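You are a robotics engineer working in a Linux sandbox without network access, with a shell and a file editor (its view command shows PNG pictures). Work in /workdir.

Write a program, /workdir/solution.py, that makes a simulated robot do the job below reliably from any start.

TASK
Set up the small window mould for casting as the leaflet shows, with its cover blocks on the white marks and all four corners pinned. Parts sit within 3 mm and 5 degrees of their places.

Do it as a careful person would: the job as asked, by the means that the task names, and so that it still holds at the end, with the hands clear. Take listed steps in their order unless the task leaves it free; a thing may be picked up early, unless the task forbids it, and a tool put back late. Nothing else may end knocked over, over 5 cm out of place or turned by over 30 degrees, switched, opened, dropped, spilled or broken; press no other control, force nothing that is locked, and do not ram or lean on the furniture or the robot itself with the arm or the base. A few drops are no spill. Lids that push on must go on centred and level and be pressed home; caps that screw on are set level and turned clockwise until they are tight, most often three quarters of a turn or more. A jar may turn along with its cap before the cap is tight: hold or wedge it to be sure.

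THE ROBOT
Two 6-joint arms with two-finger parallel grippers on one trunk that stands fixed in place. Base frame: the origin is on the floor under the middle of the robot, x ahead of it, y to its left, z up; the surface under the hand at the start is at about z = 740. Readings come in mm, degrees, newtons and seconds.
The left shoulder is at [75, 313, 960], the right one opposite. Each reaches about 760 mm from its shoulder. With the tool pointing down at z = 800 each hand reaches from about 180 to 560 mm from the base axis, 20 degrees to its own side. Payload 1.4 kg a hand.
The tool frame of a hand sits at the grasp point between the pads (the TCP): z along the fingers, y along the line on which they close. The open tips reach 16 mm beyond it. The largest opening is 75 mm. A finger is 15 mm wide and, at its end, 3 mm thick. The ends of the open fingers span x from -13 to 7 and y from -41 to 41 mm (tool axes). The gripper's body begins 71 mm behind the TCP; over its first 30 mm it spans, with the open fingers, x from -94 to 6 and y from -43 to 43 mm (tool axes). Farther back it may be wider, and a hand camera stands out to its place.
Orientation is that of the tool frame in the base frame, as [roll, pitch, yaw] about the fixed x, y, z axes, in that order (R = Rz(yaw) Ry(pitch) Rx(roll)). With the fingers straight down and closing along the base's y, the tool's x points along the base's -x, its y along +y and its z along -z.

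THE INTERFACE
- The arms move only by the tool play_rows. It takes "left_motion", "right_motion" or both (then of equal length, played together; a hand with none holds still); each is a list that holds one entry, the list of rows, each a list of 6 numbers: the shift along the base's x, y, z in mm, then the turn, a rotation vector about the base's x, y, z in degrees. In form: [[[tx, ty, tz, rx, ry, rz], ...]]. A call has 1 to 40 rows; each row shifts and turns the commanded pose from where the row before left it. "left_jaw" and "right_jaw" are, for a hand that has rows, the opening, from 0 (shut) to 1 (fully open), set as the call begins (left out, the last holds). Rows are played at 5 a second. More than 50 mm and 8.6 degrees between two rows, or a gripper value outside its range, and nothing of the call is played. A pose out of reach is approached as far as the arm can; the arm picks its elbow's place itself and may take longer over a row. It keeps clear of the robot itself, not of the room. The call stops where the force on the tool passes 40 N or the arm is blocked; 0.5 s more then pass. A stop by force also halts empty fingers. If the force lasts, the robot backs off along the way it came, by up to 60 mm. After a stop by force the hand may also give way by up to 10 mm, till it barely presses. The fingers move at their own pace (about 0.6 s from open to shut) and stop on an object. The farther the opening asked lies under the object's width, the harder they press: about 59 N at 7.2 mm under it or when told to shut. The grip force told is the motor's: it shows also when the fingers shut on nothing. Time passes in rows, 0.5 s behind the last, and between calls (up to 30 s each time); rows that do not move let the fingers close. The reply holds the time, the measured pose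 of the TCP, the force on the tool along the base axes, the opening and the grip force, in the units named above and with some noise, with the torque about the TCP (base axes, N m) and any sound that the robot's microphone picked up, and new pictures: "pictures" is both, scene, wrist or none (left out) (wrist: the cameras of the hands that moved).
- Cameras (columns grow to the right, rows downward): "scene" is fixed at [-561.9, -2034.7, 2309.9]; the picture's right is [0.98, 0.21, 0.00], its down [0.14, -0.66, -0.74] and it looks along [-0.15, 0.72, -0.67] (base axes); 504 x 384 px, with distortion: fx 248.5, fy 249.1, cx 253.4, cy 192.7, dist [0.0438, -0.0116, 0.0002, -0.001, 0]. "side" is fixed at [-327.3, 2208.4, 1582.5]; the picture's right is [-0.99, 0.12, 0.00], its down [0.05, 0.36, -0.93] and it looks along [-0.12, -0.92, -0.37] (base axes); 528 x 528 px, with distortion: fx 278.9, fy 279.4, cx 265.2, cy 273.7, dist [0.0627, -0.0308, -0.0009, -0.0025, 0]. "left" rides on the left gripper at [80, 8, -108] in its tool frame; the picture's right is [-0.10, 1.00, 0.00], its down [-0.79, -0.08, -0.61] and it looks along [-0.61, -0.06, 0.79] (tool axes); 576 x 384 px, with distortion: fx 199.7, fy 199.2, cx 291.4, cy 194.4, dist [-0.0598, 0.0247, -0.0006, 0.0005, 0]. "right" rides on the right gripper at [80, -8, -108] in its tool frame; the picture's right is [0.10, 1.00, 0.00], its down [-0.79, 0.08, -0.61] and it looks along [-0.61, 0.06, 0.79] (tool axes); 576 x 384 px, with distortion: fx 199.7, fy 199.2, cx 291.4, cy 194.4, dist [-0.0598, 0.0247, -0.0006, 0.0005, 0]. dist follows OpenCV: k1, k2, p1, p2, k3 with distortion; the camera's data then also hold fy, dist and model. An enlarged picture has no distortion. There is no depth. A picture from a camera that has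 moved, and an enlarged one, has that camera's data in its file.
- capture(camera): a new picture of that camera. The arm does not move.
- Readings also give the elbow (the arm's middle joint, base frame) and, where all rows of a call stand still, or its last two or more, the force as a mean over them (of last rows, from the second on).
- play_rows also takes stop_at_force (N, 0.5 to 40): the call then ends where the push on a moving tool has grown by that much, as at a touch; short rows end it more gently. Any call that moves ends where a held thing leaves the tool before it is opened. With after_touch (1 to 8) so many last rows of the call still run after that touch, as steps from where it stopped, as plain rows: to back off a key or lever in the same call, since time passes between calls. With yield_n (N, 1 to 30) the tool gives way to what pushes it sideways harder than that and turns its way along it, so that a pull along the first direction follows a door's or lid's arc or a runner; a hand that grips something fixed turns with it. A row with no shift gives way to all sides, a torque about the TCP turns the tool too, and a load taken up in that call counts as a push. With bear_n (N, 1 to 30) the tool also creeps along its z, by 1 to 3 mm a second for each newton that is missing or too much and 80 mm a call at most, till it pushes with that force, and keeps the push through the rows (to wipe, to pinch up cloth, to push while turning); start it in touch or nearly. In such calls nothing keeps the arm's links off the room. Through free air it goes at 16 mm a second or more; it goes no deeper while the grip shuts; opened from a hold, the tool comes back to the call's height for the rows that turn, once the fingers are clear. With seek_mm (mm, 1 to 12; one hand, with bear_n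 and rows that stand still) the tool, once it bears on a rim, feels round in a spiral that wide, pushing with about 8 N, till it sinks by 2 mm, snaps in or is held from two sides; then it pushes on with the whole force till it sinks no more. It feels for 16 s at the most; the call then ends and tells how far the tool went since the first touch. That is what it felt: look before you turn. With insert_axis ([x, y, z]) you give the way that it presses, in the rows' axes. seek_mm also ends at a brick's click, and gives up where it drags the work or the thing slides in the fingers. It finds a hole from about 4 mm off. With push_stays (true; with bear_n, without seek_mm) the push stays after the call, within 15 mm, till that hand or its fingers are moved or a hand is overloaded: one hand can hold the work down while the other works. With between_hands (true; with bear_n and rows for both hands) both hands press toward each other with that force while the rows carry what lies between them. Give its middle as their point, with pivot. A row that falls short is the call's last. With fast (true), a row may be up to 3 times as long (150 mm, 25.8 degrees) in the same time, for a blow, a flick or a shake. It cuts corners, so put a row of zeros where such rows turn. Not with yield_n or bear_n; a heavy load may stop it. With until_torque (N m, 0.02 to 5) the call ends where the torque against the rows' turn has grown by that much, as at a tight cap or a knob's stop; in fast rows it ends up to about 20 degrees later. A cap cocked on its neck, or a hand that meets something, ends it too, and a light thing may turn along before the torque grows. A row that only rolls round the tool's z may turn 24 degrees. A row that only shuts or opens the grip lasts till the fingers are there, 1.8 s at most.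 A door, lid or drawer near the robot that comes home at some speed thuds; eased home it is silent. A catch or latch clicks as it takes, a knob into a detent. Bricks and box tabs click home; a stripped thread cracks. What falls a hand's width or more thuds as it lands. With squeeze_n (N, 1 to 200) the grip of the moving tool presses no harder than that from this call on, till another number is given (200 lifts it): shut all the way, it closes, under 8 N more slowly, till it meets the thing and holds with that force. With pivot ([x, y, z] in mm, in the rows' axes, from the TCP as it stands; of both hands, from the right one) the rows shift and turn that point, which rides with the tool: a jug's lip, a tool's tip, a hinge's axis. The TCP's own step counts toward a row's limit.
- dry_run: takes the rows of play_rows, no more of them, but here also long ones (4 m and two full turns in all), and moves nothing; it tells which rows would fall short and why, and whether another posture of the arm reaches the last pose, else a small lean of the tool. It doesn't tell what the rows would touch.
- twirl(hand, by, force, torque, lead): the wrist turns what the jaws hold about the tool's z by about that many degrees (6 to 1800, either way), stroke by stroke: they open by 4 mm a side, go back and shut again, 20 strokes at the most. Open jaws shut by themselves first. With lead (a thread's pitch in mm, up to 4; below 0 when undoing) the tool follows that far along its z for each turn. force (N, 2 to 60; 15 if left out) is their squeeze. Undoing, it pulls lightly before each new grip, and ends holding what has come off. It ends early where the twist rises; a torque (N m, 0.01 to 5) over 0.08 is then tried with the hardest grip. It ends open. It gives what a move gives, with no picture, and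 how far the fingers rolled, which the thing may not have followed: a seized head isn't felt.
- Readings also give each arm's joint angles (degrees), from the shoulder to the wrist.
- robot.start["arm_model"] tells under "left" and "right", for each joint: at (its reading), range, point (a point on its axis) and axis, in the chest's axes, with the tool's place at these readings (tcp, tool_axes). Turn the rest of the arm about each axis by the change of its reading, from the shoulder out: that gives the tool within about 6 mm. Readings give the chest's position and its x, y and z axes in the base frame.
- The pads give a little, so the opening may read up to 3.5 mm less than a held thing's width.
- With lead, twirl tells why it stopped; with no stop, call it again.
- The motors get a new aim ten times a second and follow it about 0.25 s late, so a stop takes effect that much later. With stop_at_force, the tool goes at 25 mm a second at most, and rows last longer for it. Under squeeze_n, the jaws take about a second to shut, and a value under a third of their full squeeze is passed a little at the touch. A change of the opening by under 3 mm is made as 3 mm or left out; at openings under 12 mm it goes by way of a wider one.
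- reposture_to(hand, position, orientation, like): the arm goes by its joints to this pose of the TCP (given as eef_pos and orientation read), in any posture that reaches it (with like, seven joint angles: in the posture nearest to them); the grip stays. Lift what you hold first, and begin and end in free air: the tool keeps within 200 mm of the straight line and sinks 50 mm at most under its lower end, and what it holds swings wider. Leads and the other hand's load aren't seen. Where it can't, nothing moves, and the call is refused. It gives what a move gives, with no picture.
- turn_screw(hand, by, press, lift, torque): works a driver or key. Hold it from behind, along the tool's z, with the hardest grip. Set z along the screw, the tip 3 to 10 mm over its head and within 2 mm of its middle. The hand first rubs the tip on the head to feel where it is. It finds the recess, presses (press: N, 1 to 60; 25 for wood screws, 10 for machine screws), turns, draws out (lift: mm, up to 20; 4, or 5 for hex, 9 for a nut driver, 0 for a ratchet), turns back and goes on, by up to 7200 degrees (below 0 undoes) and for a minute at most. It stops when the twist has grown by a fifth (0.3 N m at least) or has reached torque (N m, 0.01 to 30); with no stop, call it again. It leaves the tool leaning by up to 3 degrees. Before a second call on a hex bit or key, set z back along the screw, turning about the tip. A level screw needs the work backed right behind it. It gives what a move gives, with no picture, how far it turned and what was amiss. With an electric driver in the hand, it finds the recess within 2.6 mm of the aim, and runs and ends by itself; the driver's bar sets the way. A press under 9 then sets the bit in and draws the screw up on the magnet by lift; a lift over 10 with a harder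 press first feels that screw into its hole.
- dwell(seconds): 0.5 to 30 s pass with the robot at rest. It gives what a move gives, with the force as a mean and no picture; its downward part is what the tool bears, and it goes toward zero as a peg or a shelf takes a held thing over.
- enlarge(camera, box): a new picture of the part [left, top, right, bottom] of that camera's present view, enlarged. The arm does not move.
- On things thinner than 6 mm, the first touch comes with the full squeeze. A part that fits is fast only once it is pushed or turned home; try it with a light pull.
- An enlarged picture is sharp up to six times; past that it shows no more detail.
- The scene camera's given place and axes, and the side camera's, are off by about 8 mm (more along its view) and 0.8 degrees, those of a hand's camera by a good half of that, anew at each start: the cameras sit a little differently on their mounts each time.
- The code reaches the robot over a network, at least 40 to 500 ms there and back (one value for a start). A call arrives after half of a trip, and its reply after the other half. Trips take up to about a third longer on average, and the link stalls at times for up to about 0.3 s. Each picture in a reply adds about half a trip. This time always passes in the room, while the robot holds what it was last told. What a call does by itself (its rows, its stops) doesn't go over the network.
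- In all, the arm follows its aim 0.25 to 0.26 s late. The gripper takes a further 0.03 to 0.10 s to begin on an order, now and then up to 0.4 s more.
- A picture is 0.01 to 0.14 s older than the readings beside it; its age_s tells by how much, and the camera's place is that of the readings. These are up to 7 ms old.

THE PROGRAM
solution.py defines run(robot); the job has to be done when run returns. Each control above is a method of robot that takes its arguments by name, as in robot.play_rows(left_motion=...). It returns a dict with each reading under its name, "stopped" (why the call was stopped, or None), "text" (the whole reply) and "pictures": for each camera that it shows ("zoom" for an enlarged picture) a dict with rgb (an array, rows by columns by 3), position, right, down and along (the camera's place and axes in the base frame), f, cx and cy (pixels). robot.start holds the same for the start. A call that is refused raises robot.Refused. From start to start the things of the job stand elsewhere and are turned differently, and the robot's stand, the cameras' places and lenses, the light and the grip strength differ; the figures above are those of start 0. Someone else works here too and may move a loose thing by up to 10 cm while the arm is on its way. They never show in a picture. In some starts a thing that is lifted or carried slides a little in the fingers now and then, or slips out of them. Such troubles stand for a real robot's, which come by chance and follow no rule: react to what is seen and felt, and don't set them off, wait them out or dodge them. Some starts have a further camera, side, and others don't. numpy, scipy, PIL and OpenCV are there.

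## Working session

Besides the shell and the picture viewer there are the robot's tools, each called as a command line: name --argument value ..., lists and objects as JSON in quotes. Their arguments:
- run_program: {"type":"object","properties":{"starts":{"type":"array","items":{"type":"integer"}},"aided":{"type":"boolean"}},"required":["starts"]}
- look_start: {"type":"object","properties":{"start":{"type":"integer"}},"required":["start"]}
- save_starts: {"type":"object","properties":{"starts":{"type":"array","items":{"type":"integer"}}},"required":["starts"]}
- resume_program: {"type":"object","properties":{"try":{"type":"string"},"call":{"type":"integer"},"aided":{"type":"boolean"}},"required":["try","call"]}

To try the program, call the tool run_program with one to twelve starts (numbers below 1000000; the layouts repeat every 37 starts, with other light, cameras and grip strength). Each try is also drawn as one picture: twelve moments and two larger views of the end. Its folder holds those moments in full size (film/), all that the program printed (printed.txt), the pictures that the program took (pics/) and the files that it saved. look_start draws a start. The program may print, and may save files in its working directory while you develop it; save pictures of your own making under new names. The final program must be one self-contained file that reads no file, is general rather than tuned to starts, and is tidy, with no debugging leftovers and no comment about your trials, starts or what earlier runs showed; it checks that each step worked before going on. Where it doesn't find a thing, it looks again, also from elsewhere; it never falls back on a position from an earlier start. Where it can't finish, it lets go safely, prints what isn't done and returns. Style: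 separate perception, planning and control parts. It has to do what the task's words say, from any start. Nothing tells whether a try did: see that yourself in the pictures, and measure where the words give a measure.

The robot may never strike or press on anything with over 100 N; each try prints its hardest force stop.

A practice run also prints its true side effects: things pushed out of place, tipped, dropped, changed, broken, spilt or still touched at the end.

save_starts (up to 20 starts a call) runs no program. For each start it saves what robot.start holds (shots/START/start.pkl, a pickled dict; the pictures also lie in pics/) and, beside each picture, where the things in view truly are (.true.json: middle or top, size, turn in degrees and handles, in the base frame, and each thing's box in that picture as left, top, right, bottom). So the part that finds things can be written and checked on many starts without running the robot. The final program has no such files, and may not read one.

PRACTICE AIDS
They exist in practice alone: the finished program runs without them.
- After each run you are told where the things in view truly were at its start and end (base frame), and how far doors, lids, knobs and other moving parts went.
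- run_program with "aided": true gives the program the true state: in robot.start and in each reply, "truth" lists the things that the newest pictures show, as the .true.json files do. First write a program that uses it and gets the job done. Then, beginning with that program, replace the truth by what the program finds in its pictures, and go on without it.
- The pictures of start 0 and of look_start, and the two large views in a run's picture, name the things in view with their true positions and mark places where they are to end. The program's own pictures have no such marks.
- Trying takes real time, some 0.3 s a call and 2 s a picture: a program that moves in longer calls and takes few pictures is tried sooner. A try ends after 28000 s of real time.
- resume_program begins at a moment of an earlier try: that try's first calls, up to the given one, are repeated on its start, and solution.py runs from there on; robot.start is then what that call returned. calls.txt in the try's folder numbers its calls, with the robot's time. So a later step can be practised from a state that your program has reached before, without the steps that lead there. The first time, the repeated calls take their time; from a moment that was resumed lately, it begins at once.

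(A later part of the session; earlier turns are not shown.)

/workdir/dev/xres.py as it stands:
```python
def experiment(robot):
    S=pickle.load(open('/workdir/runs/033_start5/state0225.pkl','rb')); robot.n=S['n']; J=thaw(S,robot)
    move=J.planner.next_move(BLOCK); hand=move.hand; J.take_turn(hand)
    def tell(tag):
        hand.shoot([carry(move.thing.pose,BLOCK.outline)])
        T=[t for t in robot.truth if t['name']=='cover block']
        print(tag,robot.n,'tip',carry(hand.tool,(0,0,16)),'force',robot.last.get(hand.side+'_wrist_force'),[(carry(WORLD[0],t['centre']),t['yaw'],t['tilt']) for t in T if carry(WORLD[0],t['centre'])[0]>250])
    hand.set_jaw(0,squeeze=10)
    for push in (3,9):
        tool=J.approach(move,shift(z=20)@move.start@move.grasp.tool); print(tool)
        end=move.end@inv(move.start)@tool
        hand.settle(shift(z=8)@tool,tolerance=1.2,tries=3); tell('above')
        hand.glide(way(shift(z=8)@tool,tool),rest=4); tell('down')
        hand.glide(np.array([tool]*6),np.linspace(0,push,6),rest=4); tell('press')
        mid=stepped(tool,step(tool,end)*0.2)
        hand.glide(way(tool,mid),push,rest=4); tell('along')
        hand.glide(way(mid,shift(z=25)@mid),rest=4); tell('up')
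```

```bash
cd /workdir; wc -l src/*.py dev/*.py; ls runs | tail -20
```

```text
   103 src/a_geometry.py
   115 src/b_shape.py
   158 src/c_parts.py
   173 src/d_arm.py
   190 src/e_edges.py
   279 src/f_shots.py
   214 src/g_chart.py
   154 src/h_room.py
   293 src/i_plan.py
   162 src/j_control.py
   258 src/k_scout.py
   320 src/l_job.py
    15 dev/a1.py
    10 dev/a2.py
    31 dev/a3.py
    12 dev/a4.py
    12 dev/a5.py
    43 dev/a6.py
    32 dev/a7.py
    20 dev/a8.py
     8 dev/a9.py
    11 dev/b1.py
     9 dev/b2.py
    51 dev/b3.py
    44 dev/b4.py
    21 dev/b5.py
    45 dev/b6.py
     9 dev/c1.py
    16 dev/c2.py
    12 dev/c3.py
     5 dev/c4.py
    13 dev/c5.py
     5 dev/c6.py
    25 dev/c7.py
    19 dev/c8.py
    22 dev/e1.py
    37 dev/e10.py
    22 dev/e11.py
    31 dev/e12.py
    11 dev/e13.py
    28 dev/e2.py
    28 dev/e3.py
    19 dev/e4.py
    49 dev/e5.py
    25 dev/e6.py
    25 dev/e7.py
    20 dev/e8.py
    35 dev/e9.py
     5 dev/ed.py
   623 dev/ee.py
    40 dev/ex_base.py
     5 dev/g1.py
    13 dev/g10.py
     4 dev/g2.py
    13 dev/g3.py
    11 dev/g4.py
     7 dev/g5.py
    22 dev/g6.py
    33 dev/g7.py
    21 dev/g8.py
    15 dev/g9.py
   113 dev/hooks.py
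    35 dev/kin0.py
    28 dev/layouts.py
   133 dev/lib.py
     5 dev/mk.py
    24 dev/mk0.py
    10 dev/mont.py
    32 dev/p1.py
    19 dev/p2.py
    16 dev/p3.py
    11 dev/q1.py
    15 dev/r1.py
    23 dev/r2.py
    12 dev/r3.py
    24 dev/s.py
    26 dev/t1.py
    21 dev/t2.py
    31 dev/util.py
     7 dev/v1.py
     7 dev/v2.py
     9 dev/v3.py
    13 dev/v4.py
     7 dev/x1.py
    26 dev/x2.py
    17 dev/xres.py
  4715 total
028_start13
028_start14
028_start17
028_start18
028_start21
028_start22
028_start23
028_start26
029_start18
030_start18
031_start18
032_start0
032_start4
032_start6
032_start9
033_start12
033_start3
033_start5
033_start9
034_start5
```

```bash
cd /workdir; cat dev/hooks.py; cat dev/mk.py; cat dev/ed.py; cat dev/res.sh
```

```text
import pickle,contextlib,time,traceback,sys
cv2.setNumThreads(1); np.set_printoptions(precision=1,suppress=True,linewidth=200)
WALL=collections.Counter(); DATA=[]; JOB=[None]; SPY=[None]; WORLD=[None]
TN={'cover block':'cover block','ribbed rod':'ribbed rod','grille bar':'short grille bar','core frame':'core frame','long wall':'long mould wall','short wall':'short mould wall','corner pin':'corner pin','bar rest':'bar rest','pin block':'pin block'}
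def pack(p): return {k:(cv2.imencode('.jpg',np.ascontiguousarray(v[:,:,::-1]),[1,97])[1] if k=='rgb' else v) for k,v in p.items()}
class Spy:
    def __init__(s,r): s.r=r; s.start=r.start; s.Refused=r.Refused; s.n=0; s.t=0; s.pics=[]; s.truth=r.start.get('truth'); s.world(s.truth)
    def world(s,truth):
        for t in truth or []:
            if t['name']=='mould pallet' and WORLD[0] is None: WORLD[0]=inv(flat(*t['centre'][:2],745,wrap(t['yaw']+90,180)))
    def __getattr__(s,name):
        def call(**k):
            w=time.time(); out=getattr(s.r,name)(**k); key=name+'P'*bool(k.get('pictures')); WALL[key]+=time.time()-w; WALL['n'+key]+=1; s.n+=1; s.t=out.get('t',s.t)
            if out.get('stopped'): print('STOP',s.n,out['stopped'])
            for l in out['text'].split('\n'):
                if 'out of reach' in l or 'short by' in l: print('SHORTROW',s.n,l[:400],[(h,out[h+'_eef_pos'],out[h+'_joint angles']) for h in SIDES if l.startswith(h)])
            snd=[l for l in out['text'].split('\n') if 'sound' in l.lower() or 'heard' in l.lower()]
            if snd: print('SOUND',s.n,snd)
            if k.get('pictures'): s.pics=[]; s.truth=out.get('truth'); s.world(s.truth)
            s.pics+=list((out.get('pictures') or {}).values()); s.last=out
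            return out
        return call
def terr(thing):
    T=[t for t in SPY[0].truth or [] if t['name']==TN.get(thing.kind.name)]
    if not T or WORLD[0] is None: return ''
    c=carry(thing.pose,(thing.kind.shape.corners.min(0)+thing.kind.shape.corners.max(0))/2)
    t=min(T,key=lambda t:norm(carry(WORLD[0],t['centre'])-c)); return f" err{c-carry(WORLD[0],t['centre'])} yaw{wrap(yaw_of(thing.pose)-t['yaw']-yaw_of(WORLD[0]),180):.0f} tilt{t['tilt']}"
def state(): return [(t.kind.name,t.pose,t.goal is not None) for t in JOB[0].things]
def hook(owner,name):
    def deco(f):
        old=getattr(owner,name) if owner else globals()[name]
        new=lambda *a,**k: f(old,*a,**k)
        setattr(owner,name,new) if owner else globals().__setitem__(name,new)
    return deco
@hook(Hand,'shoot')
def _(old,self,focus=()):
    shot=old(self,focus); shot.n=self.robot.n
    shot.rec=dict(n=self.robot.n,side=self.side,q=self.q,opening=self.opening,pics=[pack(p) for p in self.robot.pics],truth=self.robot.truth,camera0=shot.camera,cov0=shot.cov,seat=self.model.seat,
                  held=self.held and (self.held.kind.name,self.grip),things=state(),measures=[])
    DATA.append(shot.rec); return shot
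@hook(Scout,'__init__')
def _(old,self,robot): JOB[0]=self; old(self,robot)
@hook(Scout,'look')
def _(old,self,hand,focus=()):
    shot=old(self,hand,focus); shot.rec.update(camera=shot.camera,cov=shot.cov,fixed=shot.fixed,hands=[(p,m) for _,p,m in shot.hands],things=state())
    if self.is_bare: print(f'    look {shot.n} {hand.side[0]} '+(f"fix{untwist(inv(shot.rec['camera0'])@shot.camera)}" if shot.fixed else 'free'))
    return shot
@hook(None,'measure')
def _(old,shot,thing,things,cov,starts=None):
    before,c0=thing.pose,thing.centre; cam=shot.camera; scov=shot.cov; fit,cov2=old(shot,thing,things,cov,starts)
    shot.rec['measures'].append(dict(index=things.index(thing),before=before,after=thing.pose,cov=cov,starts=starts,camera=cam,camera2=shot.camera,scov=scov))
    print(f'      measure n{fit.count} sup{fit.support:.2f} sc{fit.score:.0f} d{np.r_[thing.centre-c0,step(before,thing.pose)[3:]]} sig{np.sqrt(np.diag(cov2))[:3]} cam{carry(shot.camera@inv(cam),c0)-c0}'+terr(thing)); return fit,cov2
@hook(Hand,'settle')
def _(old,self,*a,**k):
    n=self.robot.n; miss=old(self,*a,**k); print(f'    settle {self.robot.n} x{self.robot.n-n} {miss}'); return miss
@hook(Scout,'take_stock')
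def _(old,self,chart,kind,rests):
    n=len(self.things); ok=old(self,chart,kind,rests); print(f'  stock {kind.name}',[(*t.centre[:2].round(),*np.round(t.dev,2)) for t in self.things[n:]].__repr__().replace('np.float64','').replace('np.float32',''),'' if ok else 'SHORT'); return ok
@hook(Worker,'carry_out')
def _(old,self,m):
    f=lambda P:f"{carry(P,m.thing.kind.centre)[:2].round()} lean{180-lean_of(P@m.grasp.tool):.0f}"
    print(f'MOVE {SPY[0].n} {m.thing.kind.name} {m.hand.side} risk{m.risk:.1f} {f(m.start)} -> {f(m.end)} '+('goal' if m.goal is not None else 'stage' if m.grasp.width else 'drag')+f' grip{carry(inv(m.grasp.tool),m.thing.kind.centre)} askew{int(m.grasp.rough)}'); old(self,m)
    print(f'  CHECK {SPY[0].n} off {m.thing.centre-carry(m.end,m.thing.kind.centre)}',np.array(m.thing.misfit(m.end)))
@hook(Worker,'pick')
def _(old,self,m): old(self,m); print(f'  picked {SPY[0].n} opening {m.hand.opening}')
@hook(Worker,'lower')
def _(old,self,hand,tools,press):
    ok=old(self,hand,tools,press); print(f'  lower {SPY[0].n} {ok} {step(tools[-1],hand.tools(hand.q,hand.weight if press else 0))}'); return ok
@hook(Job,'judge')
def _(old,self,thing,goal,strict):
    ok=old(self,thing,goal,strict)
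    if not ok and not self.move or self.move and self.move.thing is not thing: print(f'REVIEW {SPY[0].n} {thing.kind.name} {ok} {thing.centre-carry(goal,thing.kind.centre)}',np.array(thing.misfit(goal)))
    return ok
KINDS={k.name:k for k in STEPS+(RACK,PIN_BLOCK,MOULD,TRUNK,BENCH_BACK)}
def freeze(J):
    gi=lambda t,g:None if g is None else [x is g for x in t.kind.goals].index(True)
    return dict(n=SPY[0].n,world=WORLD[0],things=[(t.kind.name,t.pose,gi(t,t.goal),gi(t,t.bound_for)) for t in J.things],bare=J.is_bare and J.is_bare.args,
        lost=[(t.kind.name,t.pose) for t in J.lost],doubtful=[J.things.index(t) for t in J.doubtful if t in J.things],
        hands=[{**{k:v for k,v in h.__dict__.items() if k not in('robot','model','held')},'model':dict(h.model.__dict__,sightings=list(h.model.sightings)),'held':h.held and J.things.index(h.held)} for h in J.hands],
        rest={k:v for k,v in J.__dict__.items() if k in('rng','floor')})
def thaw(S,robot):
    J=Job.__new__(Job); J.__dict__.update(S['rest']); JOB[0]=J; WORLD[0]=S['world']; J.things=[]; J.hands=[]; J.robot=robot
    for n,P,g,*b in S['things']:
        t=Thing(KINDS[n],P); t.goal,t.bound_for=(None if x is None else t.kind.goals[x] for x in (g,(b or [None])[0])); J.things.append(t)
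    J.trunk,J.mould=J.things[:2]; J.is_bare=S['bare'] and functools.partial(look_up,*S['bare'])
    J.planner,J.move,J.setbacks=Planner(J),None,collections.Counter(); J.lost=[Thing(KINDS[n],P) for n,P in S.get('lost',[])]; J.doubtful=[J.things[i] for i in S.get('doubtful',[])]
    for d in S['hands']:
        h=Hand.__new__(Hand); h.__dict__.update(d); h.robot=robot; h.model=ArmModel.__new__(ArmModel); h.model.__dict__.update(d['model']); h.held=d['held'] and J.things[d['held']]; J.hands.append(h)
    return J
@hook(Job,'review')
def _(old,self):
    pickle.dump(freeze(self),open(f'state{SPY[0].n:04d}.pkl','wb')); print(f'STATE {SPY[0].n} cpu {time.process_time():.0f}')
    if sum(self.setbacks.values())>DEV_SETBACKS or SPY[0].n>DEV_CALLS: raise RuntimeError('dev limit')
    return old(self)
@hook(Job,'free_hands')
def _(old,self):
    if any(h.held or h.adrift for h in self.hands): print('RECOVER',SPY[0].n,[(h.held and h.held.kind.name,h.adrift,h.opening) for h in self.hands])
    old(self)
DEV_SETBACKS=9; DEV_CALLS=1500
_run=run; PROFILE=False
def run(robot):
    import cProfile; prof=cProfile.Profile(time.process_time) if PROFILE else cProfile.Profile(); PROFILE and prof.enable()
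    t0=time.process_time(); spy=SPY[0]=Spy(robot)
    with open('log.txt','w',buffering=1) as f, contextlib.redirect_stdout(f):
        try: (globals().get('experiment') or _run)(spy)
        except Exception as e: print('EXC',repr(e),[f'{x.name}:{x.lineno}' for x in traceback.extract_tb(e.__traceback__) if x.name not in('_','<lambda>')])
        finally:
            J=JOB[0]; print('calls',spy.n,'t',spy.t,'cpu',round(time.process_time()-t0),'placed',sum(t.goal is not None for t in J.things))
            prof.disable(); prof.dump_stats('prof.out'); print('wall',{k:round(v) for k,v in WALL.items()})
            pickle.dump(freeze(J),open('last.pkl','wb'))
            pickle.dump(dict(shots=DATA,models={h.side:h.model.__dict__ for h in J.hands},things=state(),world=WORLD[0]),open('data.pkl','wb'))
    print(''.join(open('log.txt').readlines()[-3:]))
# builds solution.py = src (+ dev add-ons given as arguments)
import sys,glob
src=''.join(open(f).read() for f in sorted(glob.glob('src/*.py')))
for f in sys.argv[1:]: src+='\n'+open(f).read()
compile(src,'solution.py','exec'); open('solution.py','w').write(src); print('built',src.count('\n'),'lines')
def path(f): return f if f.startswith('dev/') else 'src/'+f+('' if f.endswith('.py') else '.py')
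def sub(f,a,b):
    f=path(f); s=open(f).read(); assert s.count(a)==1,(f,a[:80],s.count(a)); open(f,'w').write(s.replace(a,b))
def cut(f,a,b,new):
    f=path(f); s=open(f).read(); i=s.index(a); j=s.index(b,i) if b else len(s); open(f,'w').write(s[:i]+new+s[j:])
#!/bin/bash
# res.sh RUN CALL : builds a solution that goes on from the saved state
printf "def experiment(robot):\n    S=pickle.load(open('/workdir/runs/$1/state%04d.pkl','rb')); robot.n=S['n']; finish(thaw(S,robot))\n" $2 > dev/xres.py
python dev/mk.py dev/hooks.py dev/xres.py
```

```bash
cd /workdir; cat src/l_job.py
```

```text
# ============================================================================ the job: moving the parts

class Worker(Scout):
    """Carries out Moves, and measures by sight before, during and after each."""

    def __init__(self, robot):
        super().__init__(robot)
        self.move = None

    def inspect(self, hand, thing):
        """Looks closely at both ends of a long thing, to learn where it lies along its length and which way round."""
        self.sight(self.look_at(hand, thing), thing, spread_of((3, 3, 0.3, 0.3, 0.3, 2)), rival_poses(thing, (0, -12, 12, -25, 25)))

    def widest_jaw(self, hand, thing, tool, width):
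        """The widest useful opening with which the fingers come to and go from this pose."""
        room, near = self.room(hand, thing), np.array([tool @ shift(z=-lead) for lead in (0, LEAD / 2, LEAD)])
        gaps = {jaw: room.gaps(near, hand_balls(jaw)).min() for jaw in width + JAW_PLAY + np.array([0, 4, 9])}
        return max(jaw for jaw, gap in gaps.items() if gap > min(gaps[width + JAW_PLAY], 5) - 0.5)

    def approach(self, move, ready):
        """Takes the hand to the pose `ready`, measures the thing from there and returns the tool's pose on it."""
        hand, thing = move.hand, move.thing
        self.go(hand, hand.joints(ready))
        hand.settle(ready, tries=1)
        shot = self.look(hand, thing.features if thing.kind.small else ())
        sigmas = (3, 3, 0.3, 0.3, 0.3, 8) if thing.kind.small else (1, 3, 0.3, 0.3, 0.3, 1)
        self.sight(shot, thing, spread_of(sigmas, rot('z', yaw_of(thing.pose))))
        hand.believe(shot.camera)
        return thing.pose @ move.grasp.tool

    def pick(self, move):
        hand, thing, grasp = move.hand, move.thing, move.grasp
        jaw = self.widest_jaw(hand, thing, move.start @ grasp.tool, grasp.width)
        hand.set_jaw(jaw)
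        tool = self.approach(move, move.start @ grasp.tool @ shift(z=-LEAD))
        hand.settle(tool @ shift(z=-0.7 * LEAD), tolerance=1.5, tries=2)
        hand.glide(way(tool @ shift(z=-0.7 * LEAD), tool))
        rise = entry_of(thing) + HOVER
        if not hand.close_on(thing, grasp):
            self.let_go(hand, jaw)
            raise Missing(thing)
        if self.other(hand).held:
            return self.take_over(hand, tool)
        lift = np.array([tool] * 3 + list(way(tool, shift(z=rise) @ tool)))
        hand.glide(lift, hand.weight * np.maximum(1 - np.arange(1, len(lift) + 1) / 4, 0), rest=4)

    def take_over(self, hand, tool):
        """Shifts the weight of what both hands hold to this one, and takes the other away."""
        giver = self.other(hand)
        last, shares = giver.tool, np.linspace(0, hand.weight, 5)
        hand.glide(np.array([tool] * 5), shares[::-1], rest=3)
        giver.glide(np.array([last] * 5), shares, rest=3)
        self.let_go(giver, giver.opening + 2 * JAW_PLAY)
        self.park(giver)

    def sight_held(self, shot, hand, cov, starts=None):
        """Measures what the hand holds, which may have slid or turned between the pads. Returns None if that fails."""
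        thing = hand.held
        with contextlib.suppress(Missing):
            return self.sight(shot, thing, cov, starts, least=0.75)
        with contextlib.suppress(Missing):
            return self.sight(shot, thing, 2 * cov, slipped_poses(thing, hand.tool) if thing.kind.small else starts, least=0.58)

    def size_up(self, hand, slack):
        """Measures how the held thing sits in the fingers, with the other camera too if the hand's own is not enough.

        slack scales how far it may have slid.
        """
        thing, other = hand.held, self.other(hand)
        shot = self.look(hand, thing.features if thing.kind.small else ())
        if thing.kind.shape.endless:
            return
        A, camera_cov, shot.cov = adjoint(shift(*-thing.centre) @ shot.camera), shot.cov, np.zeros((6, 6))
        prior = slack ** 2 * spread_of((1.3, 0.6, 1.6, 1, 2, 1) if thing.kind.small else (4, 1, 3, 1.5, 4, 1.5), hand.tool[:3, :3])
        own = self.sight_held(shot, hand, prior)
        cov = (prior if own is None else own) + A @ camera_cov @ A.T
        if doubt(cov) > 0.9 + 0.5 * thing.kind.small or slack > 1.5 or norm(step(hand.tool @ hand.grip, thing.pose)) > 6:
            hand.grip = inv(hand.tool) @ thing.pose
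            shot, cov = self.look_at(other, thing, cov, (300, 430), 70), 1.5 * cov + spread_of([0.5 * slack] * 6)
            others = self.sight_held(shot, hand, cov, rival_poses(thing, (0, -8, 8), turned=False))
            self.park(other)
            if others is None and own is None:
                raise Trouble(f'a {thing.kind.name} sits wrongly in the fingers')
        hand.grip = inv(hand.tool) @ thing.pose

    def put(self, move):
        """Sets the held thing down. A part that has to be pressed home is let go only once it is seated."""
        hand, thing, kind = move.hand, move.thing, move.thing.kind
        poses, press = way_in(move, self.things), kind.press if move.goal is not None else min(kind.press, 1)
        self.go(hand, hand.joints(poses[0] @ inv(hand.grip)))
        for attempt in range(4):
            hand.settle(poses[0] @ inv(hand.grip), tolerance=1.5, tries=2)
            if move.goal is None:
                self.look(hand)
            else:
                self.size_up(hand, 1 + 0.6 * attempt)
            tools = poses @ inv(hand.grip)
            hand.settle(tools[0], tries=3)
            if kind is PIN and move.goal is not None:
                seated = self.thread(hand, tools[-1]) and self.lower(hand, np.array([hand.tool, tools[-1]]), press)
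            else:
                seated = self.lower(hand, tools, press)
            if seated or move.goal is None or (attempt and not press):
                break
            hand.glide(way(hand.tool, tools[0]), rest=4)
        else:
            raise Trouble(f'a {kind.name} does not go into its place')
        thing.pose = poses[-1]
        self.let_go(hand, self.widest_jaw(hand, thing, tools[-1], move.grasp.width))

    def thread(self, hand, seated):
        """Dips the point of a held pin lightly into its hole. Tells whether it went in."""
        above, dipped = (shift(z=PIN.entry + height) @ seated for height in (5, -12))
        hand.settle(above, tolerance=0.8, tries=3)
        hand.glide(way(above, dipped, pace=1.5), rest=7)
        return hand.tool[2, 3] < dipped[2, 3] + 7

    def lower(self, hand, tools, press):
        """Takes the held thing down through the tool poses. Tells whether it got there."""
        if not press:
            hand.glide(way(*tools[:-1], shift(z=1) @ tools[-1]), rest=3)
            bias = hand.bias
            seated = hand.settle(shift(z=1) @ tools[-1], tries=4)[2] > -2.5
            hand.bias = hand.bias if seated else bias
            return seated
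        hand.glide(way(*tools, pace=2), rest=6)
        hand.glide(np.array([tools[-1]] * 6), np.linspace(0, hand.weight + press, 6))
        seated = hand.tools(hand.q, hand.weight + press)[2, 3] < tools[-1][2, 3] + 2.5
        hand.glide(np.array([tools[-1]] * 4), np.linspace(hand.weight + press, hand.weight * seated, 4), rest=3)
        return seated

    def let_go(self, hand, jaw):
        hand.held = None
        hand.set_jaw(jaw)
        poses = way(hand.tool, hand.tool @ shift(z=-LEAD), pace=3.5)
        hand.glide(poses, rest=4, dither=np.linspace(0.3, 1.2, len(poses)))

    def check(self, hand, thing, rise, close_by=False):
        """Measures a thing where it should rest; it may stand higher by about `rise`."""
        cov = spread_of((2.5, 2.5, rise, 0.7, 0.7, 5) if thing.kind.small else (2.5, 2.5, rise, rise / 2, rise / 2, 0.7))
        if thing.kind.small and close_by:
            with contextlib.suppress(Missing):
                cov = self.sight(self.look(hand, thing.features), thing, cov, least=0.7)
        for _ in range(2):
            if doubt(cov) > 0.9:
                cov = self.sight(self.look_at(hand, thing, cov), thing, cov, least=0.6 if thing.kind.small else 0.45)

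    def carry_out(self, move):
        thing = move.thing
        self.take_turn(move.hand)
        thing.pose, thing.goal, self.move = move.start, None, move
        self.pick(move)
        if move.onward:
            self.go(move.hand, move.hand.joints(move.end @ inv(move.hand.grip)))
            move.hand.settle(move.end @ inv(move.hand.grip), tolerance=1.5, tries=3)
            self.size_up(move.hand, 1)
            move = move.onward
            self.pick(move._replace(start=thing.pose))
            self.move = move._replace(start=move.end)
        self.put(move)
        if move.grasp.rough and thing.kind.small:
            self.identify(thing)
        else:
            self.check(move.hand, thing, 1.5 if move.entry and not thing.kind.shape.endless else 0.3, close_by=True)


class Job(Worker):
    """Builds up the mould in the leaflet's order, and sets right what goes wrong on the way."""

    MOST_SETBACKS = 18

    def __init__(self, robot):
        super().__init__(robot)
        self.planner, self.lost, self.doubtful = Planner(self), [], []
        self.setbacks = collections.Counter()

    def due_kind(self):
        return next((kind for kind in STEPS if self.open_goals(kind)), None)

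    def lose(self, thing):
        if thing in self.things and not any(hand.held is thing for hand in self.hands):
            self.things.remove(thing)
            self.lost.append(thing)
            self.phantoms.append(thing)

    def doubt_around(self, place, reach):
        """Notes the loosely seated parts that something at this place may have shifted."""
        self.doubtful += [t for t in self.things if t.goal is not None and not t.kind.press and t not in self.doubtful
                          and norm(carry(t.pose, t.kind.outline)[:, :2] - place[:2], axis=1).min() < reach]

    def judge(self, thing, goal, strict):
        """Books the thing as in its place if it is near enough, else as bound for it."""
        distance, angle = thing.misfit(goal)
        good = distance < (2.0 if strict else 2.7) and angle < (3.0 if strict else 4.2)
        if thing.kind is PIN:
            good = distance < 5 and angle < 8 and thing.pose[2, 3] < goal[2, 3] + (2.5 if strict else 3.5)
        thing.goal, thing.bound_for = goal if good else None, goal
        return good

    def back_off(self, hand):
        """Takes a hand that was stopped a little way into the open, and takes up its position anew."""
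        balls, tool, room = self.balls(hand), hand.tool, self.room(hand)
        ways = [way(tool, shift(*25 * heading) @ tool) for heading in (Z, -tool[:3, 2], unit(Z + X), unit(Z - X), unit(Z + Y), unit(Z - Y), X)]
        ways = [poses for poses in ways if slack(hand.joints(poses)).min() > 0.5]
        if ways:
            hand.glide(max(ways, key=lambda poses: room.gaps(poses, balls, cap=10).sum()), rest=3)
        hand.resync()

    def free_hands(self):
        """Brings both hands, empty, into free air. What a hand still holds goes back to where it came from."""
        for hand in self.hands:
            if hand.held and not hand.still_holds():
                thing, hand.held = hand.held, None
                self.lose(thing)
                self.doubt_around(thing.centre, thing.kind.radius + 60)
            if hand.adrift:
                self.doubt_around(hand.tool[:3, 3], 60)
                self.back_off(hand)
        for hand in sorted((hand for hand in self.hands if hand.held), key=lambda hand: hand is self.move.hand):
            if self.other(hand).held:
                self.let_go(hand, hand.opening + 2 * JAW_PLAY)
                continue
            self.take_turn(hand)
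            move = self.move._replace(hand=hand, end=self.move.start, entry=entry_of(Thing(hand.held.kind, self.move.start)), goal=None)
            self.put(move)
            self.identify(move.thing)

    def book_finds(self):
        """Books the loose parts of the due kind that turn out to be in an open place."""
        kind = self.due_kind()
        for thing in (thing for thing in self.all_of(kind) if thing.goal is None):
            goal = min(self.open_goals(kind), key=lambda goal: thing.misfit(goal)[0])
            if thing.misfit(goal)[0] < 5 and thing.bound_for is None:
                self.judge(thing, goal, strict=True)

    def review(self):
        """Looks for what is lost, and again at what may have shifted."""
        while self.lost:
            self.search_near(self.lost.pop())
            self.book_finds()
        while self.doubtful:
            thing = self.doubtful.pop()
            if thing.goal is not None and thing in self.things:
                hand = self.nearest_hands(thing.centre)[0]
                self.take_turn(hand)
                self.check(hand, thing, 0.3)
                self.judge(thing, thing.goal, strict=False)

    def advance(self, kind):
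        """Makes one move towards filling the goals of this kind."""
        loose = [thing for thing in self.all_of(kind) if thing.goal is None]
        if not loose:
            self.setbacks[kind] += 3
            if not self.recover(self.survey({}, True), kind):
                self.phantoms.clear()
            return self.book_finds()
        move = self.planner.next_move(kind)
        if move and not move.thing.kind.small:
            self.take_turn(move.hand)
            self.inspect(move.hand, move.thing)
            move = self.planner.next_move(kind, move.thing)
        if move is None:
            self.setbacks[kind] += 2
            for thing in loose:
                self.lose(thing)
            raise Trouble(f'no {kind.name} can be taken to its place')
        self.carry_out(move)
        if move.goal is not None and not self.judge(move.thing, move.goal, strict=self.setbacks[kind] < 2):
            raise Trouble(f'a {kind.name} is off its place')
        if move.thing.kind is ROD:
            self.doubt_around(move.thing.centre, 100)

    def work(self):
        """Goes on until all is done or one step has had too many setbacks."""
        for _ in range(120):
            try:
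                self.free_hands()
                self.review()
                self.move = None
                if self.due_kind() is None:
                    return
                self.advance(self.due_kind())
            except Trouble as trouble:
                print(trouble)
                self.setbacks[self.due_kind()] += 1
                if isinstance(trouble, Missing):
                    self.lose(trouble.thing)
                if self.move:
                    self.planner.shunned.append(self.move)
            if self.setbacks[self.due_kind()] > self.MOST_SETBACKS:
                return

    def leave(self):
        """Lets go of what is still held, as low as it can be put, and takes the hands clear."""
        with contextlib.suppress(Trouble):
            self.free_hands()
        for hand in self.hands:
            with contextlib.suppress(Trouble):
                if hand.held:
                    self.lower(hand, np.array([hand.tool, shift(z=TABLE - carry(hand.held.pose, hand.held.kind.outline)[:, 2].min()) @ hand.tool]), 1)
                    self.let_go(hand, hand.opening + 2 * JAW_PLAY)
        for hand in self.hands:
            with contextlib.suppress(Trouble):
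                self.park(hand)


def finish(job):
    job.work()
    job.leave()
    for kind in STEPS:
        if job.open_goals(kind):
            print(f'Not done: {len(job.open_goals(kind))} of {len(kind.goals)} x {kind.name}')


def run(robot):
    job = Job(robot)
    job.start_up()
    finish(job)
```

```bash
cd /workdir; cat src/k_scout.py
```

```text
# ============================================================================ the job: getting about and looking

class Missing(Trouble):
    """A thing is not where it was thought to be."""

    def __init__(self, thing):
        super().__init__(f'a {thing.kind.name} is not where it was')
        self.thing = thing


class Scout:
    """Keeps the picture of the room, moves the hands through it and looks around."""

    ABOVE_ALL = 75.0

    def __init__(self, robot):
        self.hands = [Hand(robot, side) for side in SIDES]
        self.rng = np.random.default_rng(0)
        self.trunk, self.mould, self.is_bare = Thing(TRUNK, np.eye(4)), None, None
        self.things, self.phantoms, self.floor = [self.trunk], [], self.ABOVE_ALL
        self.set_world(flat(400, 50, 745))

    def set_world(self, origin):
        for hand in self.hands:
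            hand.model.robot_place = inv(origin) @ hand.model.robot_place
        self.trunk.pose = inv(origin) @ self.trunk.pose

    @property
    def screens(self):
        return [(TRUNK.shape, self.trunk.pose, 8)]

    def other(self, hand):
        return self.hands[hand is self.hands[0]]

    def room(self, hand, skip=None, others_q=None):
        """What the hand has to keep clear of, with the other arm where it is or at the given joint readings."""
        other = self.other(hand)
        boxes = [(t.pose, t.kind.boxes) for t in self.things if t not in (hand.held, skip)]
        return Room(boxes + arm_boxes(other.model, other.q if others_q is None else others_q), self.floor)

    def balls(self, hand):
        balls = hand_balls(hand.opening)
        return np.vstack([balls, held_balls(hand.held.kind, hand.grip)]) if hand.held else balls

    def go(self, hand, goal, rest=3):
        """Takes the hand, with what it holds, to the goal's joint readings."""
        hand.nudge = np.eye(4)
        if np.abs(goal - hand.q).max() > 0.3:
            route = plan_route(hand, self.room(hand), self.balls(hand), goal, self.rng)
            if route is None:
                raise Trouble(f'the {hand.side} hand finds no free way')
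            hand.travel(*route, rest=rest)

    def park(self, hand):
        if np.abs(hand.q - PARKED).max() > 6:
            self.go(hand, PARKED)

    def take_turn(self, hand):
        """Makes way for this hand."""
        self.park(self.other(hand))
        hand.nudge = np.eye(4)

    def look(self, hand, focus=()):
        """A Shot; if it shows the mould, the camera's place is measured on it and the arm's model learns."""
        shot, other = hand.shoot(focus), self.other(hand)
        shot.add_hand(inv(shot.camera) @ other.tool, other.opening)
        shot.fixed = fix_camera(shot, self.things)
        if shot.fixed:
            hand.model.learn(hand.q, hand.load(hand.q), shot.camera, shot.cov)
            hand.believe(shot.camera)
        return shot

    def start_up(self):
        """Finds the mould, calibrates both arms on it and takes stock of the bench."""
        for hand in self.hands:
            hand.resync()
            hand.set_jaw(4)
        shots = {}
        for hand in self.hands:
            self.take_turn(hand)
            self.meet_mould(hand)
            shots[hand] = list(self.calibrate(hand))[2:]
        (read_a, true_a), (read_b, true_b) = (hand.model.anchor() for hand in self.hands)
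        turn = rot('z', np.degrees(np.arctan2(*(true_b - true_a)[1::-1]) - np.arctan2(*(read_b - read_a)[1::-1])))
        self.trunk.pose = frame(turn, (true_a + true_b - turn @ (read_a + read_b)) / 2)
        chart = self.survey(shots)
        for kind in (LONG_WALL, SHORT_WALL, FRAME, PIN_BLOCK, RACK, BAR, ROD, PIN, BLOCK):
            self.things += find_things(chart, kind, self.things, self.missing(kind))
        self.floor, self.is_bare = TABLE, chart.bareness()

    def meet_mould(self, hand):
        """Finds the mould with a camera whose place is still known only roughly."""
        middle = np.array([(x, y, 0.0) for x in (-60, 0, 60) for y in (-80, 0, 80)])
        room = self.room(hand)
        for attempt in range(8):
            poses = viewpoints(hand, room, middle * (1 + attempt / 3), (330, 420), self.rng, 60 + 500 // (1 + attempt) ** 2, 60)
            worth = view_worth(poses @ hand.model.seat, middle * 1.8, self.screens).sum(1)
            self.go(hand, hand.joints(poses[np.argmax(worth + 3 * -poses[:, 2, 2])]))
            shot = hand.shoot()
            pose = find_mould(shot)
            if pose is not None:
                if self.mould is None:
                    self.set_world(flat(*pose[:2, 3], 0, yaw_of(pose)))
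                    self.mould = Thing(MOULD, np.eye(4))
                    self.things += [self.mould, Thing(BENCH_BACK, np.eye(4))]
                return hand.model.learn(hand.q, 0.0, inv(pose) @ shot.camera, np.diag([0.5, 0.5, 0.5, 0.15, 0.15, 0.15]) ** 2)
        raise Trouble('the mould is nowhere to be seen')

    def calibrate(self, hand, views=9):
        """Looks at the mould from the postures about which the arm's model is the least sure."""
        for _ in range(2 * views):
            done = len(hand.model.sightings)
            if done >= views:
                return
            poses = viewpoints(hand, self.room(hand), MOULD_FEATURES, (200, 380), self.rng, 500, 50 if done < 4 else 25)
            poses = poses[np.argsort(-view_worth(poses @ hand.model.seat, MOULD_FEATURES, self.screens).sum(1).clip(0, 4.5), kind='stable')[:25]]
            qs = hand.joints(poses)
            unsure = np.array([np.sqrt(np.diag(hand.model.camera_spread(q)) @ (1, 1, 1, 9, 9, 9)) for q in qs])
            self.go(hand, qs[np.argmin(np.abs(unsure - 14))])
            shot = self.look(hand)
            if shot.fixed:
                yield shot
        if len(hand.model.sightings) < 5:
            raise Trouble(f'the {hand.side} camera does not make out the mould')

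    def best_view(self, hand, cells, wanted, taken, screens):
        """(worth, pose) of the viewpoint that shows the most of the wanted cells, away from the cameras taken so far."""
        targets = cells[self.rng.choice(len(cells), 200, p=wanted / wanted.sum())]
        poses = viewpoints(hand, self.room(hand), targets, (260, 400), self.rng, 400)
        if not len(poses):
            return 0.0, None
        cameras, share = poses @ hand.model.seat, 1 / (1 + np.abs(hand.joints(poses) - hand.q).max(1) / 400)
        for camera in taken:
            share *= np.minimum(0.5 + norm(cameras[:, :3, 3] - camera[:3, 3], axis=1) / 300, 1)
        best = np.argsort(-share * (view_worth(cameras, cells, self.screens) @ wanted))[:60 if screens else 1]
        worth = share[best] * (view_worth(cameras[best], cells, self.screens + screens) @ wanted)
        return worth.max(), poses[best[np.argmax(worth)]]

    def sweep(self, hand, cells, wanted, views, enough=3.0):
        """Shots that cover the wanted cells; what they show is struck off."""
        self.take_turn(hand)
        screens, taken = [(t.kind.shape, t.pose, 0) for t in self.things if t.goal is not None and t.kind in (LONG_WALL, SHORT_WALL)], []
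        for _ in range(views):
            worth, pose = self.best_view(hand, cells, wanted, taken, screens)
            if worth < enough:
                return
            self.go(hand, hand.joints(pose))
            shot = self.look(hand)
            taken.append(shot.camera)
            wanted *= 1 - 0.8 * view_worth(shot.camera[None], cells, self.screens)[0] * shot.shows(cells, self.things)
            yield shot

    def paint(self, hand, shots):
        """Tells the shots what the bench's wood looks like to this hand's camera."""
        hand.wood += [tones for tones in (wood_tones(shot, self.things) for shot in shots) if tones is not None]
        for shot in shots:
            shot.wood = np.median(hand.wood, axis=0)
        return shots

    def surface(self):
        """Places all over the bench, just above whatever is known to be there."""
        return np.c_[BENCH[:, :2], ground_map(self.things)(BENCH[:, :2]) + 6]

    def survey(self, earlier, cells=OFF_MOULD):
        """A Chart of these cells of the bench, from new shots and each hand's earlier ones."""
        shots = []
        for hand, side in zip(self.hands[::-1], (-1, 1)):
            wanted = (side * BENCH[:, 1] > -40) * cells * 1.0
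            shots += self.paint(hand, earlier.get(hand, []) + list(self.sweep(hand, self.surface(), wanted, 8)))
        return Chart(shots, self.trunk)

    def all_of(self, kind):
        return [thing for thing in self.things if thing.kind is kind]

    def open_goals(self, kind):
        return [goal for goal in kind.goals if not any(thing.goal is goal for thing in self.things)]

    def missing(self, kind):
        return max(len(kind.goals), 1) - len(self.all_of(kind))

    def nearest_hands(self, place):
        return sorted(self.hands, key=lambda hand: norm(place - hand.model.anchor()[1]))

    def look_at(self, hand, thing, cov=None, distances=(230, 350), least=20.0):
        """A Shot with close-ups of the thing's features, from where the hand sees them best; None if it can't.

        Views across the direction in which the thing's place is known worst, by its covariance, are preferred.
        """
        other, room = self.other(hand), self.room(hand)
        poses = viewpoints(hand, room, thing.centre[None], distances, self.rng, 1200, least)
        if other.held:
            side = np.sign(hand.model.anchor()[1][1] - other.model.anchor()[1][1])
            nearest = (side * carry(other.tool, [(0, 0, 0), (-44, 0, -166)])[:, 1]).max()
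            poses = poses[side * poses[:, 1, 3] > nearest + 130]
        if not len(poses):
            return None
        poses = poses[:150]
        cameras, groups = poses @ hand.model.seat, [group[::len(group) // 4 + 1] for group in thing.features]
        screens = self.screens + [(shape, other.tool, 8) for shape in (PALM, *FINGERS.values())]
        near = [(t.kind.shape, t.pose, -0.5) for t in self.things if t is self.mould
                or (t is not thing and t.kind in (FRAME, LONG_WALL, SHORT_WALL) and distances_between(t, thing).min() < 30)]
        shown = np.array([view_worth(cameras, group, screens + near).mean(1) for group in groups])
        worth = shown.min(0) + shown.mean(0) + 0.5 * view_worth(cameras, MOULD_FEATURES, screens).mean(1)
        if cov is not None:
            worth *= 1.3 - (unit(cameras[:, :3, 3] - thing.centre) @ np.linalg.eigh(cov[:3, :3])[1][:, -1]) ** 2
        self.go(hand, hand.joints(poses[np.argmax(worth / (1 + np.abs(hand.joints(poses) - hand.q).max(1) / 600))]))
        return self.look(hand, thing.features)

    def sight(self, shot, thing, cov, starts=None, least=0.45):
        """Measures the thing in a shot, as far as that shows it. Returns its covariance.

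        The thing counts as missing unless the `least` share of its edges is found.
        """
        if shot is None or shot.shows(carry(thing.pose, thing.kind.outline), self.things, thing).mean() < 0.06:
            return cov
        before = thing.pose, shot.camera
        fit, cov = measure(shot, thing, self.things, cov, starts)
        if fit.support < least - 0.1 * thing.kind.shape.endless:
            thing.pose, shot.camera = before
            raise Missing(thing)
        return cov

    def identify(self, thing):
        """Makes sure, by close looks, that a thing which may have tumbled is there, and how it lies."""
        cov, looks = loose_spread(thing), 0
        for hand in self.nearest_hands(thing.centre):
            self.take_turn(hand)
            for _ in range(2 - looks):
                shot = self.look_at(hand, thing, cov)
                if shot:
                    wide = cov + 0.1 * loose_spread(thing)
                    cov, looks = self.sight(shot, thing, wide, tumbled_poses(thing), least=0.55), looks + 1
            if looks == 2:
                return

    def recover(self, chart, kind):
        """Takes up the missing things of a kind that the chart shows, however they lie. Tells whether there were any."""
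        known = len(self.things)
        for thing in find_things(chart, kind, self.things, self.missing(kind) + 2, fallen=True, phantoms=self.phantoms):
            if self.missing(kind):
                with contextlib.suppress(Missing):
                    self.things.append(thing)
                    self.identify(thing)
                    if is_possible(thing, self.things[:-1], strict=False):
                        continue
                self.phantoms.append(self.things.pop())
        return len(self.things) > known

    def search_near(self, last):
        """Looks for a thing around the place where it was last."""
        kind, place, shots = last.kind, last.centre[:2], []
        near = norm(BENCH[:, :2] - place, axis=1) < 110 + kind.radius
        for hand in self.nearest_hands(last.centre) if near.any() else ():
            fresh = self.paint(hand, list(self.sweep(hand, self.surface()[near], np.ones(near.sum()), 4, enough=1.0)))
            shots += fresh
            if fresh and self.recover(Chart(shots, self.trunk, place - 150 - kind.radius, place + 150 + kind.radius), kind):
                return
```

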